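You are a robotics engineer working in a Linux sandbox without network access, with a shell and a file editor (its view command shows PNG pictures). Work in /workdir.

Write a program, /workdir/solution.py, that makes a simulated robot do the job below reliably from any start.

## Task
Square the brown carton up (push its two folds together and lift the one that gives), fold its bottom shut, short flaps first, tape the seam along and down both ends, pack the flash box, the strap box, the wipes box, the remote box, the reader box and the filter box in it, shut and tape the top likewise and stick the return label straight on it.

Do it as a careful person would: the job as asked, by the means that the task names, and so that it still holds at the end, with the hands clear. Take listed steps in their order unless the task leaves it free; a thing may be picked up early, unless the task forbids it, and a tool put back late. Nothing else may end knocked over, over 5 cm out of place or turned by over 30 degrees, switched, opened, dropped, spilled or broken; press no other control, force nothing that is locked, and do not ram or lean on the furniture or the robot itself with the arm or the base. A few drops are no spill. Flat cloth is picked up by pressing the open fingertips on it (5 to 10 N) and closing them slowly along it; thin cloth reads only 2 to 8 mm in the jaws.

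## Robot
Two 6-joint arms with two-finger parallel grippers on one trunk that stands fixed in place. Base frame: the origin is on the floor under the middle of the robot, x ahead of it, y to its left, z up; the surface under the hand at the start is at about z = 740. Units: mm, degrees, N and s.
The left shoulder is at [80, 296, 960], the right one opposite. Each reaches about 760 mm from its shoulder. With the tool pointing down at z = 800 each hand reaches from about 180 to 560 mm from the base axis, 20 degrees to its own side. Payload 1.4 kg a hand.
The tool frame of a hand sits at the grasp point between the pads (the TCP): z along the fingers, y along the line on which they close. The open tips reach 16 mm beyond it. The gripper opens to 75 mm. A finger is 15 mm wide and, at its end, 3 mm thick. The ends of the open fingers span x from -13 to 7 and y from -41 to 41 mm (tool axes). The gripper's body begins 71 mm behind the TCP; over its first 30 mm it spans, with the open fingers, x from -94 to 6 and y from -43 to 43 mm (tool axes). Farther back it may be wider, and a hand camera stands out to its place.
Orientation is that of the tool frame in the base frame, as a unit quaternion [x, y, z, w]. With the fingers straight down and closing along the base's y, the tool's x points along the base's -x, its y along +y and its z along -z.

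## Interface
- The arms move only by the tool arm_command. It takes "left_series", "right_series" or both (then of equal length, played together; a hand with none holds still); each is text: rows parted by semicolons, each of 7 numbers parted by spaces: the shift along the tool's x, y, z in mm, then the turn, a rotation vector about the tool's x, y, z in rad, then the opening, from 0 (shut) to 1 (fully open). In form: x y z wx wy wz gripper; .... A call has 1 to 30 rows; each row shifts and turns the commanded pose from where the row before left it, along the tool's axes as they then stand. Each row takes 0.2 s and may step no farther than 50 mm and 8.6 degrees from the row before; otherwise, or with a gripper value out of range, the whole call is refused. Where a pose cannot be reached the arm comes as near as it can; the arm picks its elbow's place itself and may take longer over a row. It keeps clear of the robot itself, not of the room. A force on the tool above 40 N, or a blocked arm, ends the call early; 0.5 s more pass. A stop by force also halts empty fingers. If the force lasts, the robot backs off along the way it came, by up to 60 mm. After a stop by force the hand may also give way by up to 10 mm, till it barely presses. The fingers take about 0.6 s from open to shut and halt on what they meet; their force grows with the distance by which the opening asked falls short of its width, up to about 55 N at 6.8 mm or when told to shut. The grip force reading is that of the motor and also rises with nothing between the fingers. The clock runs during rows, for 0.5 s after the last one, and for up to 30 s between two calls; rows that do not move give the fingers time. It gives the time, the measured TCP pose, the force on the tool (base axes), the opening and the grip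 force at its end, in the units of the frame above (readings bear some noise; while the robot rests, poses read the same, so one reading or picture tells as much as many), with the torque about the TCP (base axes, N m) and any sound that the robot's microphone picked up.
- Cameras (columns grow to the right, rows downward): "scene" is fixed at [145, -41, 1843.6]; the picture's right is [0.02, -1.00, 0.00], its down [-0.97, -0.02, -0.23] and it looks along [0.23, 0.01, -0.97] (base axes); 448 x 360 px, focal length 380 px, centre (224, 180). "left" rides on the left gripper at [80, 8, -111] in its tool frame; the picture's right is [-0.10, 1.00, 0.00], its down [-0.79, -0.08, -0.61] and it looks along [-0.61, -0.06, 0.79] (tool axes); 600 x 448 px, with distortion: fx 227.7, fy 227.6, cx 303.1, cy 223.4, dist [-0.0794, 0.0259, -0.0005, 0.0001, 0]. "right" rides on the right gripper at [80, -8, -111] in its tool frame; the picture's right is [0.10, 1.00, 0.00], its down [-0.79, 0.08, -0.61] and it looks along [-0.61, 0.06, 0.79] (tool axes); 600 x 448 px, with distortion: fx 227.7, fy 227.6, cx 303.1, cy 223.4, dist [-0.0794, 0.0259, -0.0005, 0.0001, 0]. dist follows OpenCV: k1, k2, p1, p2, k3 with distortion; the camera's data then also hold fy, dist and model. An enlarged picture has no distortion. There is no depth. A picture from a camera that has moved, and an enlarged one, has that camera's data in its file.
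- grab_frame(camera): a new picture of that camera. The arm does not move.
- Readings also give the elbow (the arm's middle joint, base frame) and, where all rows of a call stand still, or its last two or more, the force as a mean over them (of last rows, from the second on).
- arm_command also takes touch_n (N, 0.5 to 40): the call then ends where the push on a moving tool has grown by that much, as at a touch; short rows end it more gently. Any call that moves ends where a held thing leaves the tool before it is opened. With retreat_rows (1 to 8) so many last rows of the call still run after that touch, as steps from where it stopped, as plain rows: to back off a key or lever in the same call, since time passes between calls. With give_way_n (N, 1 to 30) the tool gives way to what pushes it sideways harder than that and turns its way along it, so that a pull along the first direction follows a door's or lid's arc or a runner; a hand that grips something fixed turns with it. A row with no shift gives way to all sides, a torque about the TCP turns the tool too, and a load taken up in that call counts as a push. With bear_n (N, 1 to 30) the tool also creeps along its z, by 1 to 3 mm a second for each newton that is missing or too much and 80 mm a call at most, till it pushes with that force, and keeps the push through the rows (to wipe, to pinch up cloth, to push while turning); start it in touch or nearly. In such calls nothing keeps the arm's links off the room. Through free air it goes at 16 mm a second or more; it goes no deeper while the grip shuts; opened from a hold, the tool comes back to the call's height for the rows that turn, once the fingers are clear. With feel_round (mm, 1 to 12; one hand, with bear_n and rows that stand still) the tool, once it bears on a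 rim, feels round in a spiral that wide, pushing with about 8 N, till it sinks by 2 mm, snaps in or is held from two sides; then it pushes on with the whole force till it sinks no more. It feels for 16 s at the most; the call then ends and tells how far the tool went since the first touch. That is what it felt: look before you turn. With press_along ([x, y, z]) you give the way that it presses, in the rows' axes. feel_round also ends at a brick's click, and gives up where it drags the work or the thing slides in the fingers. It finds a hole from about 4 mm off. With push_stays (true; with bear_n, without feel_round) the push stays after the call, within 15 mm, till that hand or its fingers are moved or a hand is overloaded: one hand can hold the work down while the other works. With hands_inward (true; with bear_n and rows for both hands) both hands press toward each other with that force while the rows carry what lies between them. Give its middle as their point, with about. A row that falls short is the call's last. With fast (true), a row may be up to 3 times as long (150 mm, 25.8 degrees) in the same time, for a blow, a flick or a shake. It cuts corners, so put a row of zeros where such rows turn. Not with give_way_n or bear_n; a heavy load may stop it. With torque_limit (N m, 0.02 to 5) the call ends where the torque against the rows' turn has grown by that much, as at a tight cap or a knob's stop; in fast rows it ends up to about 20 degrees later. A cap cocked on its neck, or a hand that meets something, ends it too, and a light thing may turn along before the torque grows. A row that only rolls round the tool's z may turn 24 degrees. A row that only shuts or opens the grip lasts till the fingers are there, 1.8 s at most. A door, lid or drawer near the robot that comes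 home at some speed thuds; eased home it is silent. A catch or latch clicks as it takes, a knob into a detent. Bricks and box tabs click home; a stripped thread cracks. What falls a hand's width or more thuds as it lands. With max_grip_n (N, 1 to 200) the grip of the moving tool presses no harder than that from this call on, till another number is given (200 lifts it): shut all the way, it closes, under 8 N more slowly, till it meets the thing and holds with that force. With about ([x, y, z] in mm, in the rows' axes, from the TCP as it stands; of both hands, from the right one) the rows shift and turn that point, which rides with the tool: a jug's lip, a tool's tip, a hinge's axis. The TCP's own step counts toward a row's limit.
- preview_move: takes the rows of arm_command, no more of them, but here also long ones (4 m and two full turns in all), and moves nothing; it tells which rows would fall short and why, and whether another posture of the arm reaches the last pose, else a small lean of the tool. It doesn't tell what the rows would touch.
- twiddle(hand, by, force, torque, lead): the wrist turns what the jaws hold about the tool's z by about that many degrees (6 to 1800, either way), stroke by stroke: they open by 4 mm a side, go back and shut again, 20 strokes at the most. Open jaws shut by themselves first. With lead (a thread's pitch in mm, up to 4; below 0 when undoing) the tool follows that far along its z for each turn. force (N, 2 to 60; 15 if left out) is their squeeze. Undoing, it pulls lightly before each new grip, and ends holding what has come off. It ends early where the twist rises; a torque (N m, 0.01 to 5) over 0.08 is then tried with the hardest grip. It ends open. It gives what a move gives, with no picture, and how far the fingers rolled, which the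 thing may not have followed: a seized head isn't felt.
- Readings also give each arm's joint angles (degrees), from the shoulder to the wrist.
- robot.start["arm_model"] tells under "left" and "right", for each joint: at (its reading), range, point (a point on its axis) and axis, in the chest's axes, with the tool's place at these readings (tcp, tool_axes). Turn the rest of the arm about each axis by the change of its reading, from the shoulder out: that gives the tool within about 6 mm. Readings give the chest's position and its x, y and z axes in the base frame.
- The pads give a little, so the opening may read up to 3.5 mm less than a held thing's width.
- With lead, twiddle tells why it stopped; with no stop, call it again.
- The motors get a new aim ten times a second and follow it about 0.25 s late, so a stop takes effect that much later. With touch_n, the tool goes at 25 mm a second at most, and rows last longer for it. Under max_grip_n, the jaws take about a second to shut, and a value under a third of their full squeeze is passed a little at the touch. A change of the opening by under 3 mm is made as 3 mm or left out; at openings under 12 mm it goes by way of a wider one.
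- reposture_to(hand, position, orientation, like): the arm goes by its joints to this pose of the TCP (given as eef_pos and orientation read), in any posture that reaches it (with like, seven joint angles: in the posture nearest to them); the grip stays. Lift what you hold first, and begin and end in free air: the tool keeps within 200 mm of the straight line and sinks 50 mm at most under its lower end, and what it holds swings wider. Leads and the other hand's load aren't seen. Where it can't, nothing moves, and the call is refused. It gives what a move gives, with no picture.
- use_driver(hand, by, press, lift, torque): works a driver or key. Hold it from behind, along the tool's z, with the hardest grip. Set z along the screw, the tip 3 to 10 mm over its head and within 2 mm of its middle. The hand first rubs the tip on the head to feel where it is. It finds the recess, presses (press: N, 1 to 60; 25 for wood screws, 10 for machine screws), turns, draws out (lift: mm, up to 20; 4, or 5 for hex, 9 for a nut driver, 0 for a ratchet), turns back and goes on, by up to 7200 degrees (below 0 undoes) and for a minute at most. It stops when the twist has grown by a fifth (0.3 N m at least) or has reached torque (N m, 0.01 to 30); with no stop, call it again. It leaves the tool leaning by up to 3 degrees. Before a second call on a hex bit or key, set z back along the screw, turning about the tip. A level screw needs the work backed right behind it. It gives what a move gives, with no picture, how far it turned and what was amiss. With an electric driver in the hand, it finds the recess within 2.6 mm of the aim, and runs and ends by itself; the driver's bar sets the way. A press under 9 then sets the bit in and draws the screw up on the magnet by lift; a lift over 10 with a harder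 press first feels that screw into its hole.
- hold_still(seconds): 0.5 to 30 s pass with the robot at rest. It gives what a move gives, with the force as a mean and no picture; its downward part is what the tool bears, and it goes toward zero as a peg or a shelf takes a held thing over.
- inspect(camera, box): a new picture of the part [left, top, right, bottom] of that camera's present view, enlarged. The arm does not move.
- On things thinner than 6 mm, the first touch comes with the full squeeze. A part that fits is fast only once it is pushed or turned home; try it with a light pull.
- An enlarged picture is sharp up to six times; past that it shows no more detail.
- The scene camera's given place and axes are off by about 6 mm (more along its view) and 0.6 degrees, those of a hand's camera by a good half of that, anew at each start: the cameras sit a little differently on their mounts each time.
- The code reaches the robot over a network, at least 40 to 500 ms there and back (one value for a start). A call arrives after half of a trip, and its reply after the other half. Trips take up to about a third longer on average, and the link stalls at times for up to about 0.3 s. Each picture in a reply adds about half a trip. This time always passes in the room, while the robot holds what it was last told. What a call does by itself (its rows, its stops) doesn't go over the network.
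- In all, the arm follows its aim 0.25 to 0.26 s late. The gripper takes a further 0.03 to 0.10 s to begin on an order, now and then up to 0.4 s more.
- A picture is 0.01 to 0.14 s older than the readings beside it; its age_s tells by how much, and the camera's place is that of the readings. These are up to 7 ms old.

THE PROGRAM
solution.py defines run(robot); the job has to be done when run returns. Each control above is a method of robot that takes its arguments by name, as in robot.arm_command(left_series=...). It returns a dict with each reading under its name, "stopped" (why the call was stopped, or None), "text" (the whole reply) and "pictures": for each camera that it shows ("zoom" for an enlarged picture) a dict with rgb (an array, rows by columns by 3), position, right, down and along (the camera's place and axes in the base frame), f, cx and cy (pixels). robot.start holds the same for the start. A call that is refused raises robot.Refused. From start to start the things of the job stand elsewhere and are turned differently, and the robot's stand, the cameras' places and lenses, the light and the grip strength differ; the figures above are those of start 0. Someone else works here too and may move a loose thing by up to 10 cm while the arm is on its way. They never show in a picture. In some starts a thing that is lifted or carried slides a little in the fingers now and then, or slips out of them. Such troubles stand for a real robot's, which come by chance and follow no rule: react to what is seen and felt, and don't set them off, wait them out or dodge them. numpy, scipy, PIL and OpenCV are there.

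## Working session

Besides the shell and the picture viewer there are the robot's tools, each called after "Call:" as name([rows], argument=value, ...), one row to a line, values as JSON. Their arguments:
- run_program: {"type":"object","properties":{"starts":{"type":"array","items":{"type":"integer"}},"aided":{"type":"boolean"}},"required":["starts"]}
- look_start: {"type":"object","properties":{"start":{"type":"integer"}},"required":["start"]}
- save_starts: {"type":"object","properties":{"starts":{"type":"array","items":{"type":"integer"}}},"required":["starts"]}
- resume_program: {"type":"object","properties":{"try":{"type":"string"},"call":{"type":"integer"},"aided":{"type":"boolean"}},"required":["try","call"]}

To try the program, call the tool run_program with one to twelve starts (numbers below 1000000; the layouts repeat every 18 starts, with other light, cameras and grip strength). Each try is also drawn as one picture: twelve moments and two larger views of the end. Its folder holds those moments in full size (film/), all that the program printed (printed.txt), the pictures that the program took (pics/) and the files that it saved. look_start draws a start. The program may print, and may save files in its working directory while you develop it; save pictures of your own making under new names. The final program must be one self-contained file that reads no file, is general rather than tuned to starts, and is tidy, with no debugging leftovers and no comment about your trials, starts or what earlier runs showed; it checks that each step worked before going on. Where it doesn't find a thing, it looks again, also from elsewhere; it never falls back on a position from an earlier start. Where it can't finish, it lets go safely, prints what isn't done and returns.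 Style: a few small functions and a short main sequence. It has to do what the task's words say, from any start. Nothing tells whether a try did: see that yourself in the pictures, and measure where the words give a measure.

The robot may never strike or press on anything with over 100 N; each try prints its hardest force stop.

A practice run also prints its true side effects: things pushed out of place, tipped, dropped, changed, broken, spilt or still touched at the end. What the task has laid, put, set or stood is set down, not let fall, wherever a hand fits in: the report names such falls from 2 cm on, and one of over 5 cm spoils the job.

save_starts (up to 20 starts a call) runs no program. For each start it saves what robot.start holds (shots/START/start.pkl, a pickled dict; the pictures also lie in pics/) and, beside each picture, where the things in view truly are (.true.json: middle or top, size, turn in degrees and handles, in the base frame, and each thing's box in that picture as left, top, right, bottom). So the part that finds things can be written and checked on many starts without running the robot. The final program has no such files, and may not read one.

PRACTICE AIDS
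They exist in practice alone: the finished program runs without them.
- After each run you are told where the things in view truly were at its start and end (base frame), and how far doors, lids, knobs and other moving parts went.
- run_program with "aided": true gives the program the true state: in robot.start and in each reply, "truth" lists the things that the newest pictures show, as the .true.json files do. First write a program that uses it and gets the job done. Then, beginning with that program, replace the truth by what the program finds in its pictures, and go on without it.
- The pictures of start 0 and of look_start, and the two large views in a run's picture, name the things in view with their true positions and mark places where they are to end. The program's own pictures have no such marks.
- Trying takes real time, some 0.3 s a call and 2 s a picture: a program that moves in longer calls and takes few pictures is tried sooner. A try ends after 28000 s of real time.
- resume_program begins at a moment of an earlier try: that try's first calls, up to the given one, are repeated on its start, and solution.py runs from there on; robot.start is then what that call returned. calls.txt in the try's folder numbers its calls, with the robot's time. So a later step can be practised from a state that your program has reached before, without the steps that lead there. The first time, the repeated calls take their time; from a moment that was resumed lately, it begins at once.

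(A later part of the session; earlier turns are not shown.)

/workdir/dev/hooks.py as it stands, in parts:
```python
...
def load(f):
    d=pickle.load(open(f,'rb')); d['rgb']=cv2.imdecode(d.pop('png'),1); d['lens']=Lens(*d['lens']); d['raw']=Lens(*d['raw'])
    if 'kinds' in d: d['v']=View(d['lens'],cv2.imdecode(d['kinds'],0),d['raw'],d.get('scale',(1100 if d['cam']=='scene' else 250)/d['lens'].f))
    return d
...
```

```bash
cd /workdir; cat src/8_planner.py; sed -n 60,400p src/9_job.py
```

```text
# ---------------------------------------------------------------- carrying plans out

def ease(lacks, usual, spreads, start=0):
    """The cost and the numbers that leave the least lacks and stray little from the usual ones."""
    if not len(usual):
        return 0, []
    found = least_squares(lambda u: np.r_[lacks(usual + u * spreads), u], np.full(len(usual), start), max_nfev=40,
                          ftol=.001)
    return found.cost, list(usual + found.x * spreads)


def usual_numbers(plan):
    return plan.__defaults__ or ()


class Planner(Bench):
    """Suits plans to the arms' reach and to the room on the table, and carries them out."""

    def strain(self, phases, thing):
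        """By how much each way of a plan for a thing falls short of the joints' limits and of room."""
        tracks, lacks, covers = {hand: [] for hand in HANDS if hand in phases[0]}, [], []
        for phase, (hand, ways) in itertools.product(phases, tracks.items()):
            ways += phase.get(hand) or ways[-1:] * max(len(phase.get(other, ())) for other in HANDS)
        for hand, ways in tracks.items():
            arm = self.arms[hand]
            q = arm.solve(ways)
            covers += balls(q, arm.base, 0)
            lacks += [9 - slack(q - arm.offsets).ravel(),
                      .4 * (8 - self.clearance(hand, q, ways[0].grip, (thing.name, *HANDS)))]
        if len(tracks) > 1:
            lacks += [.4 * (10 - ball_gaps(*covers)[:, :7].min(-1))]
        return np.maximum(np.concatenate(lacks), 0)

    def crowding(self, thing, place):
        """By how much a thing at a place would overhang the table or come too near others."""
        grid = vec(*itertools.product(np.linspace(0, 1, 5), np.linspace(0, 1, 5), (0, 1)))
        points = place.world(np.vstack([low + grid * (vec(*high) - low) for low, high in thing.solids]))
        points[:, 2] = np.maximum(points[:, 2], TABLE + 5)
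        gaps = [min(block.distance(points).min() for block in blocks) for name, blocks in self.blocks.items()
                if name not in (thing.name, 'table')]
        return np.maximum(np.r_[.4 * (10 - self.inset(points).min()), .6 * (25 - vec(*gaps))], 0)

    def suit(self, thing, plan, place):
        """How badly a plan suits a place at best, and the plan's numbers for that."""
        usual = usual_numbers(plan)
        return min(ease(lambda x: self.strain(plan(place, *x), thing), usual, 10, start) for start in (0, -1.5, 1.5))

    def station(self, thing, guesses, *plans):
        """A place for a thing, near one of the guesses, where there is room for it and for all these plans."""
        def lacks(x):
            place, numbers = Place(*x[:3]), iter(x[3:])
            strains = [self.strain(plan(place, *itertools.islice(numbers, len(usual_numbers(plan)))), thing)
                       for plan in plans]
            return np.concatenate([*strains, self.crowding(thing, place)])

        usual = [number for plan in plans for number in usual_numbers(plan)]
        starts = sorted(([*guess, *usual] for guess in guesses), key=lambda x: norm(lacks(x)))[:4]
        return Place(*min(ease(lacks, x, (60, 60, *np.full(len(x) - 2, 10))) for x in starts)[1][:3])

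    def do(self, *phases):
        for phase in phases:
            if self.move(**phase):
                raise Failed('a hand was stopped')

    def steer(self, hand, ways, axes, within):
        """Goes through ways in free air and makes up, along these axes, for what friction holds the arm back."""
        bias = ZERO
        for way in ways:
            for _ in range(4):
                self.do({hand: [way.but(bias)]})
                miss = (way.p - self.arms[hand].point(way.at)) * axes
                if norm(miss) < within:
                    break
                bias = bias + miss

    def hover(self, phase):
        for hand in HANDS:
            if hand in phase:
                self.travel(hand, *phase[hand])

    def withdraw(self, *hands):
        for hand in hands or HANDS:
            self.rest(hand, 1)

    def approach(self, forms, plan, free=HANDS):
        """Does the first two phases of a plan, anew whenever the thing has moved meanwhile. Gives the other phases."""
        thing, place = forms[0], self.find(*forms, free=free)
        for _ in range(5):
            cost, numbers = self.suit(thing, plan, place)
            hover = plan(place, *numbers)[0]
            hands = [hand for hand in HANDS if hand in hover]
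            self.hover(hover)
            before, place = place, self.find(*forms, near=hands, free=free)
            hover, down, *rest = plan(place, *numbers)
            if place.apart(before) > 25 and self.suit(thing, plan, place)[0] > cost + 15:
                break
            off = max(norm(self.arms[hand].aim.tcp - hover[hand][0].tcp) for hand in hands)
            if place.apart(before) < 25 and off < 30:
                self.do(hover)
                if not self.move(**down, touch_n=18) and self.stays(thing.name, hands):
                    return rest
                self.do(hover)
                place = self.find(*forms, near=hands, free=free)
        raise Failed(f'the {thing.name} cannot be reached')

    def take(self, hand, forms, plan, free=HANDS):
        """Picks a thing up, and notes how it sits in the jaws."""
        arm = self.arms[hand]
        shut, up = self.approach(forms, plan, free)
        way, (p, R) = arm.aim, arm.pose()
        self.do(shut)
        thing = min(forms, key=lambda form: abs(arm.width - form.freight.width))
        if abs(arm.width - thing.freight.width) > 5:
            raise Failed(f'the {thing.name} is not in the jaws')
        place = self.places[thing.name]
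        self.forget(thing.name)
        arm.carry(thing, Grasp(place.local(p) * (1, 0, 1), place.R.T @ way.R @ rot(Y, rotvec(way.R.T @ R)[1])))
        self.do(up)

    def holds(self, hand):
        arm = self.arms[hand]
        return bool(arm.held) and abs(arm.width - arm.held.freight.width) < 6

    def check_grasp(self, hand, near=()):
        """Looks whether the held thing has slid in the jaws, and notes how it sits now."""
        def model(*slide):
            return posed(solid(arm.held.shape), *arm.grasp.slid(*slide).pose(*arm.pose()))

        arm = self.arms[hand]
        views = [self.view(around(points_of(model(0, 0, 0)), 30), camera) for camera in ('scene', *(near or [hand]))]
        if not self.holds(hand):
            raise Failed(f'the {arm.held.name} has slipped out of the jaws')
        arm.carry(arm.held, arm.grasp.slid(*fit(views, model, ZERO, (4, 4, 3), 3, 3)))

    def lay(self, hand, place):
        """Sets the held thing down."""
        arm = self.arms[hand]
        thing = arm.held
        self.travel(hand, picking(hand, thing, arm.grasp, place)[0][hand][0].but(grip=0))
        self.check_grasp(hand)
        hover, down, _, _ = picking(hand, thing, arm.grasp, place)
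        way = down[hand][-1].but(grip=0)
        self.do({hand: [way.but(30 * Z), way.but(3 * Z)], 'step': 10})
        arm.carry()
        self.do({hand: [way]}, {hand: down[hand][-1:]}, {hand: down[hand][::-1] + hover[hand]})
        self.note(thing, place)

    def recover(self):
        """Eases off, lifts the hands clear, sets down what they carry and draws them back."""
        for hand, arm in self.arms.items():
            if arm.held and not self.holds(hand):
                self.note(arm.held, Place(*arm.point()[:2], self.places[arm.held.name].yaw))
                arm.carry()
            way = Way(*arm.pose(), 0 if arm.held else max(arm.width + 10, arm.aim.grip), ZERO, ZERO)
            if arm.aim.force.any() or self.clearance(hand, arm.joints(), arm.width) < 15:
                self.go(hand, way)
                self.go(hand, way.but(25 * (Z - way.R[:, 2])), way.but(110 * Z - 25 * way.R[:, 2]))
        for hand, arm in self.arms.items():
            if arm.held and arm.held.solids:
                self.lay(hand, self.places[arm.held.name])
        self.withdraw()
                            lambda park: picking(RIGHT, GUN, grasp, park))
        self.right.load = load
        del self.blocks['work']
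        self.lay(RIGHT, park)
        self.withdraw(RIGHT)

    def return_gun(self):
        self.take_gun_from_front()
        self.lay(RIGHT, self.home)
        self.withdraw(RIGHT)
        if self.find(GUN).apart(self.home) > 30:
            raise Failed('the tape gun is not back in its place')

    def lay_out(self):
        """Drags the flat carton to a place that suits the squaring, unless it lies well."""
        place = self.places['carton']
        if self.suit(FLAT, self.opening, place)[0] > 3:
            end = self.station(FLAT, [self.flat_place()], self.opening,
                               lambda end, ahead=20: dragging(place, end, ahead))
            self.do(*self.approach([FLAT], lambda place, ahead=20: dragging(place, end, ahead)))
            self.note(FLAT, end)
            self.withdraw()
            if self.find(FLAT).apart(end) > 45:
                raise Failed('the carton has not followed')

    def shear(self):
        return next(shear for shear in SHEARS if lying(shear) is self.forms['carton'])

    def opening(self, place, left=10, right=26):
        return squaring(place, self.shear(), left, right)

    def square(self):
        forms = [lying(shear) for shear in SHEARS]
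        if self.form(*forms) is FLAT:
            self.lay_out()
        if self.forms['carton'] is not lying():
            near, *rest, back = self.approach([self.forms['carton']], self.opening)
            rise = self.right.point(self.right.aim.at)[2] - TABLE - 1.3
            self.steer(RIGHT, [way.but(rise * Z) for way in near[RIGHT]], Z, 1 + self.shear() / 4)
            self.do(*rest)
            self.wait(2)
            self.do(back)
            self.note(lying(), Place(*self.right.point()[:2], self.places['carton'].yaw).moved(10, 110))
            self.withdraw()
            self.expect(*forms[::-1], why='the carton has not stayed square')

    def tip(self, kind, thing, after, guess, pitch, *plans):
        """Turns the carton by a quarter, to a place that suits the next plans."""
        if self.form(thing, after) is not thing:
            return
        place = self.places['carton']
        end = self.station(after, [guess], lambda end, pitch=pitch: tipping(kind, place, end, pitch), *plans)
        self.do(*self.approach([thing], lambda place, pitch=pitch: tipping(kind, place, end, pitch)))
        self.note(after, end)
        self.withdraw()
        self.expect(after, thing, why='the carton has not turned')

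    def fold_short_flaps(self, height, lower, deepest):
        forms = [carton(height, upper, lower) for upper in (HALF_SHUT, OPEN)]
        fold, back = self.approach(forms, lambda place, ahead=20: short_flaps(place, height + 46.5, deepest, ahead))
        self.do(fold)
        self.wait(12)
        self.do(back)
        self.withdraw()
        self.expect(*forms, why='the short flaps are not folded')

    def swivel(self, hand, thing, guess, *plans):
        """Drags the carton by a long flap to a place that suits the next plans."""
        z = thing.solids[0][1][2] - 16
        place = self.find(thing)
        roomy = thing._replace(solids=[*thing.solids, ((0, -30, 0), (170, 30, 900))]) if hand == LEFT else thing
        end = self.station(roomy, [guess], lambda end, ahead=45: swivelling(hand, place, end, z, ahead), *plans)
        if place.apart(end) < 20:
            return
        shut, *rest = self.approach([thing], lambda place, ahead=45: swivelling(hand, place, end, z, ahead))
        self.do(shut)
        if self.arms[hand].width < 1.2:
            raise Failed('the flap is not in the jaws')
        self.do(*rest)
        self.note(thing, end)
        self.withdraw()
        if self.find(thing).apart(end) > 45:
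            raise Failed('the carton has not followed')

    def shut_long_flaps(self, height, lower, plan):
        """Folds the long flaps, however they stand, and leaves the left hand on them."""
        stands, hinge = (HALF_SHUT, SHUT, *AJAR), height + 50.5
        upright, shut, *_ = forms = [carton(height, upper, lower) for upper in stands]
        form = self.form(*forms)
        left, _, right, _ = next(stand for stand, each in zip(stands, forms) if each is form)
        if form is upright:
            self.swivel(LEFT, upright, self.middle(450, -22), lambda place: plan(place, hinge, 0, 0),
                        lambda place: stroke(place, hinge + 2, FROM_BEHIND))
        elif form is shut:
            plan = holding
        for phase in self.approach([form], lambda place: plan(place, hinge, left, right)):
            self.do(phase)
            bearing = [arm for arm in self.arms.values() if arm.aim.force[2] < -10 and arm.aim.p[2] > hinge]
            if any(abs(arm.point(arm.aim.at)[2] - hinge) > 14 for arm in bearing):
                raise Failed('the long flaps do not shut')
        self.note(shut, self.places['carton'])

    def seal(self, height, lower, plan):
        """Shuts the long flaps and tapes the seam."""
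        shut = carton(height, SHUT, lower)
        self.shut_long_flaps(height, lower, plan)
        self.take(RIGHT, [GUN], lambda place: picking(RIGHT, GUN, FROM_BEHIND, place), [RIGHT])
        place = self.find(shut, near=[LEFT], free=())
        self.travel(RIGHT, *stroke(place, height + 52.5, self.right.grasp)[0][RIGHT])
        self.check_grasp(RIGHT)
        self.heard = ''
        self.do(*stroke(place, height + 52.5, self.right.grasp)[:3])
        play = np.clip(END - 4 - place.local(self.right.point(self.right.aim.at))[0], 0, 25)
        self.do(*stroke(place, height + 52.5, self.right.grasp, play)[3:])
        strips = [strip.count('rip') for strip in self.heard.split('snap')]
        self.attempt(Job.lay_gun)
        if max(strips[:-1], default=0) < 14:
            raise Failed('the tape has not gone on in one strip')
        self.expect(shut, carton(height, AJAR[0], lower), why='the tape does not hold')

    def lay_gun(self):
        self.withdraw(LEFT)
        if self.right.held:
            self.lay(RIGHT, self.places[GUN.name])
        self.withdraw(RIGHT)

    def in_carton(self, forms):
        """Tells whether a box was last over the carton and is not to be seen beside it."""
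        (room,), place = self.blocks['carton'], self.places['carton']
        if room.distance(self.places[forms[0].name].at(0, 0, UPRIGHT)) > 30:
            return False
        view = self.view(around(room.corners(), 130))
        beside = [guess for guess in self.guesses(forms[0], view, place, 240)
                  if room.distance(guess.at(0, 0, UPRIGHT)) > 10]
        found = self.spot(forms, [view], beside)
        if found:
            self.note(*found)
        else:
            self.forget(forms[0].name)
        return not found

    def take_box(self, forms, berth):
        box = forms[0]
        self.take(LEFT, forms, lambda place, ahead=berth.take: picking(LEFT, box, from_above(box, ahead), place))

    def take_box_anew(self, berth):
        """Sets the held box on a free place at the tray's far end, where the hand can lean more, and takes it again."""
        box, tray = self.left.held, self.places['tray'].facing(0)
        others = [block for other in BOXES for block in self.blocks.get(other.name, ())]
        free = [spot for spot in (tray.moved(100, -42), tray.moved(100, 42))
                if all(block.distance(spot.at(x, 0, TABLE + 10)) > 45 for block in others for x in (-10, 30))]
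        if free:
            self.lay(LEFT, min(free, key=self.places[box.name].apart))
            self.withdraw(LEFT)
            self.take_box([box], berth)

    def pack(self, number):
        box, berth = BOXES[number], BERTHS[number]
        forms = [box, on_its_side(box)] if self.again else [box]
        if self.in_carton(forms):
            return
        self.take_box(forms, berth)
        if self.left.grasp.ahead < 7:
            self.take_box_anew(berth)
        self.hover(box_drop(self.left.held, berth, self.places['carton'], self.left.grasp)[0])
        self.check_grasp(LEFT)
        place = self.find(TO_FOLD, near=[LEFT], free=[RIGHT])
        hover, lower, let_go, back = box_drop(self.left.held, berth, place, self.left.grasp)
        self.do(hover, lower)
        self.wait()
        if self.left.point(ZERO)[2] > self.left.aim.tcp[2] + 17:
            self.do(dict(left=[way.but(grip=0) for way in back[LEFT]]))
            raise Failed(f'the {box.name} does not go down')
        self.left.carry()
        self.places[box.name] = place
        self.do(let_go, back)
        self.withdraw()
        if not self.in_carton(forms):
            raise Failed(f'the {box.name} is not in the carton')

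    def shift(self):
        self.blocks['home'] = [Block(self.home, *solid) for solid in GUN.solids]
        self.tip(SHIFT, SEALED, SEALED, self.middle(410, 25), 25, lambda place: label_stick(place))
        self.forget('home')

    def take_label(self):
        for phase in self.approach([FEEDER], label_pick):
            self.move(**phase)
        if self.right.width < .15 and self.stays(FEEDER.name, ()):
            raise Failed('the label is still on its feeder')
        self.right.carry(HELD_LABEL, LABEL_GRASP)

    def stick_label(self):
        if self.right.held:
            self.hover(label_stick(self.find(SEALED, free=[LEFT]), self.right.grasp)[0])
            self.check_grasp(RIGHT, [LEFT])
            *lay, press = label_stick(self.find(SEALED, near=[LEFT], free=[LEFT]), self.right.grasp)
            self.hover(lay[0])
            self.right.carry()
            self.do(*lay)
            self.withdraw(RIGHT)
            self.do(press)
            self.withdraw()
        spot = self.note(STUCK_LABEL, label_spot(self.find(SEALED)))
        if self.find(STUCK_LABEL).apart(spot) > 25:
            raise Failed('the label is not straight on the carton')

    def stand_up(self):
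        def hug(place, pitch=64):
            return tipping(STAND_UP, place, place.moved(yaw=-90), pitch)[:3]

        if self.suit(lying(), hug, self.find(lying()))[0] > 2:
            self.tip(CARRY, lying(), lying(), self.middle(400, 0), 25, hug)
        self.tip(STAND_UP, lying(), carton(UPSIDE_DOWN), self.middle(330, -90), 62,
                 lambda place, ahead=20: short_flaps(place, UPSIDE_DOWN + 46.5, BOTTOM_FOLDS, ahead))

    def standing_shear(self):
        """The angle between the walls of the upturned carton."""
        def model(x, y, yaw, shear):
            return placed(carton(UPSIDE_DOWN, shear=shear).shape, x, y, yaw)

        start = vec(*self.find(carton(UPSIDE_DOWN)), 90)
        return fit([self.view(around(points_of(model(*start)), 30))], model, start, (4, 4, 2, 4), 3)[3]

    def true_up(self):
        """Takes the skew out of the upturned carton, in which the short flaps would jam."""
        twist = 0
        for _ in range(4):
            shear = self.standing_shear()
            if abs(shear - 90) <= 3.5:
                return
            twist += (90 - shear) / 2
            self.do(*self.approach([carton(UPSIDE_DOWN, shear=shear)],
                                   lambda place, ahead=45: truing(place, twist, ahead)))
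            self.withdraw()
        raise Failed('the carton is out of square')

    def shut_bottom(self):
        self.fold_short_flaps(UPSIDE_DOWN, OPEN, BOTTOM_FOLDS)

    def tape_bottom(self):
        self.seal(UPSIDE_DOWN, OPEN, bottom_flaps)

    def flip_once(self):
        self.tip(FIRST_FLIP, carton(UPSIDE_DOWN, SHUT), ON_END, self.middle(405, 0), 69,
                 lambda place, pitch=64: tipping(SECOND_FLIP, place, place, pitch))

    def flip_again(self):
        self.tip(SECOND_FLIP, ON_END, TO_FOLD, self.middle(400, 0), 64,
                 lambda place: [phase for box, berth in zip(BOXES[:4], BERTHS)
                                for phase in box_drop(box, berth, place, from_above(box, 20))[:2]])

    def turn_between(self):
        self.swivel(RIGHT, TO_FOLD, self.middle(385, 90),
                    lambda place: box_drop(BOXES[4], BERTHS[4], place.moved(yaw=-180), from_above(BOXES[4], 20)),
                    lambda place, ahead=20: short_flaps(place.moved(yaw=-180), UPRIGHT + 46.5, TOP_FOLDS, ahead))
        self.note(TO_FOLD, self.places['carton'].moved(yaw=-180))

    def shut_top(self):
        self.fold_short_flaps(UPRIGHT, SHUT, TOP_FOLDS)

    def tape_top(self):
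        self.seal(UPRIGHT, SHUT, top_flaps)

    def give_up(self):
        """Sets down what the hands hold, the label on its feeder."""
        self.recover()
        if self.right.held:
            *_, (above,), (held,), peel = (phase[RIGHT] for phase in label_pick(self.places[FEEDER.name]))
            self.travel(RIGHT, peel[-1])
            self.right.carry()
            self.go(RIGHT, held, above, above.but(-40 * above.R[:, 2]))
            self.withdraw()

    def attempt(self, step, *arguments):
        """Does a step, and begins it anew a few times if it fails."""
        for tries_left in range(3, -1, -1):
            self.again = tries_left < 3
            try:
                if self.again:
                    self.recover()
                return step(self, *arguments)
            except (Failed, self.robot.Refused):
                if not tries_left:
                    raise


STEPS = [('find the things', Job.prepare), ('lay the tape gun ready', Job.turn_gun),
         ('square the carton up', Job.square), ('stand it on its top', Job.stand_up),
         ('set its walls square', Job.true_up), ('fold the short bottom flaps', Job.shut_bottom),
         ('shut and tape the bottom', Job.tape_bottom),
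         ('tip the carton on its end', Job.flip_once), ('stand it upright', Job.flip_again),
         *((f'pack the {box.name}', Job.pack, k) for k, box in enumerate(BOXES[:4])),
         ('turn the carton for packing', Job.turn_between),
         *((f'pack the {box.name}', Job.pack, k) for k, box in enumerate(BOXES[4:], 4)),
         ('fold the short top flaps', Job.shut_top), ('shut and tape the top', Job.tape_top),
         ('set the carton ready for the label', Job.shift), ('put the tape gun back', Job.return_gun),
         ('peel the label off', Job.take_label), ('stick the label on', Job.stick_label)]


def run(robot):
    job = Job(robot)
    for number, (_, *step) in enumerate(STEPS):
        try:
            job.attempt(*step)
        except (Failed, robot.Refused) as error:
            with contextlib.suppress(Failed, robot.Refused):
                job.attempt(Job.give_up)
            print(f'Stopped, as {error}. Not done:', ', '.join(name for name, *_ in STEPS[number:]))
            return
```

```bash
cd /workdir; cat dev/stub.py dev/exp.py; cat tools/sm tools/ll tools/v tools/ed; python3 - <<'E'
import json
for t in json.load(open('/workdir/shots/110/pics/000_scene.true.json')):
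    if 'carton' not in t['name'] or t['name']=='brown carton': print(t['name'],t.get('centre'),t.get('yaw'))
E
```

```text
import sys, traceback; sys.path.insert(0,'/workdir/dev')
import hooks, exp
def run(robot):
    try: exp.run(hooks.Spy(robot))
    except Exception: hooks.log('EXC',' < '.join(f'{f.name}:{f.lineno}' for f in traceback.extract_tb(sys.exc_info()[2])[:1:-1]),traceback.format_exc().strip().split('\n')[-1])
from hooks import *
import json
def key(s): return s[1].__name__+''.join(map(str,s[2:]))
def run(robot):
    cfg=json.load(open('/workdir/dev/cfg.json')); G.peeks=cfg.get('peeks',()); keys=[key(s) for s in STEPS]; first=0
    if robot.start['t']>0: job,name=restore(robot); first=keys.index({'pack_four':'pack3'}.get(name,name))+1
    else: job=Job(robot)
    G.job=job
    for s in STEPS[first:]:
        job.attempt(*s[1:])
        if s[1].__name__=='pack': robot.grab_frame(camera='left'); robot.grab_frame(camera='scene'); log('>> BOXES',boxes_line())
        if key(s) in('tape_bottom','tape_top') and cfg.get('ends'): ends(job,(UPRIGHT if key(s)=='tape_top' else UPSIDE_DOWN)+52.5)
        save(job,key(s))
        if key(s)==cfg['until']: break
#!/bin/bash
# sm RUN...: short account of each start of these runs
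for r in "$@"; do for d in /workdir/runs/$(printf %03d $r)_start*; do echo "== $(basename $d) last: $(grep '^===' $d/log.txt | tail -1 | cut -c5-) | $(grep -h ^CAL $d/log.txt | cut -d' ' -f2 | xargs) rej $(grep -c '^?' $d/log.txt)"
awk '/^===/{s=$2} /^(FAIL|EXC|MOVED|LIMIT)|out of reach|stopped/{print "  after " s ": " $0}' $d/log.txt | sed 's/  */ /g; s/ q\[[^]]*\]//' | cut -c1-${W:-190} | head -${N:-8}; done; done
#!/bin/bash
# ll [start] [from-pattern] [lines]: log of the newest run
sed 's/  */ /g; s/\[ /[/g; s/ \]/]/g; s/\. / /g; s/\.\]/]/g; s/ q\[[^]]*\]/'"${Q:+&}"'/' $(/workdir/tools/last $1)/log.txt | sed -n "/${2:-.}/,\$p" | grep -vE "${V:-travel}" | cut -c1-${W:-170} | head -${3:-60}
#!/bin/bash
# v RUN:START:n,n,... : montage of the program's pictures -> pics/m.png
cd /workdir/dev; PYTHONPATH=.:$PYTHONPATH python3 /tmp/v.py "$@"
#!/bin/bash
# runs a python edit script from stdin with sub() and fn() at hand
cd /workdir/tools; { echo "from sub import *"; cat; } | python3 -Traceback (most recent call last):
  File "<stdin>", line 3, in <module>
TypeError: string indices must be integers, not 'str'
```

```bash
cd /workdir; cp dev/stub.py solution.py; echo '{"until":"stick_label","peeks":[],"ends":0}' > dev/cfg.json; tools/build; cp dev/stub.py solution.py; cat tools/build
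```

```text
#!/bin/bash
cd /workdir; cat src/[0-9]*.py > dev/sol.py
```

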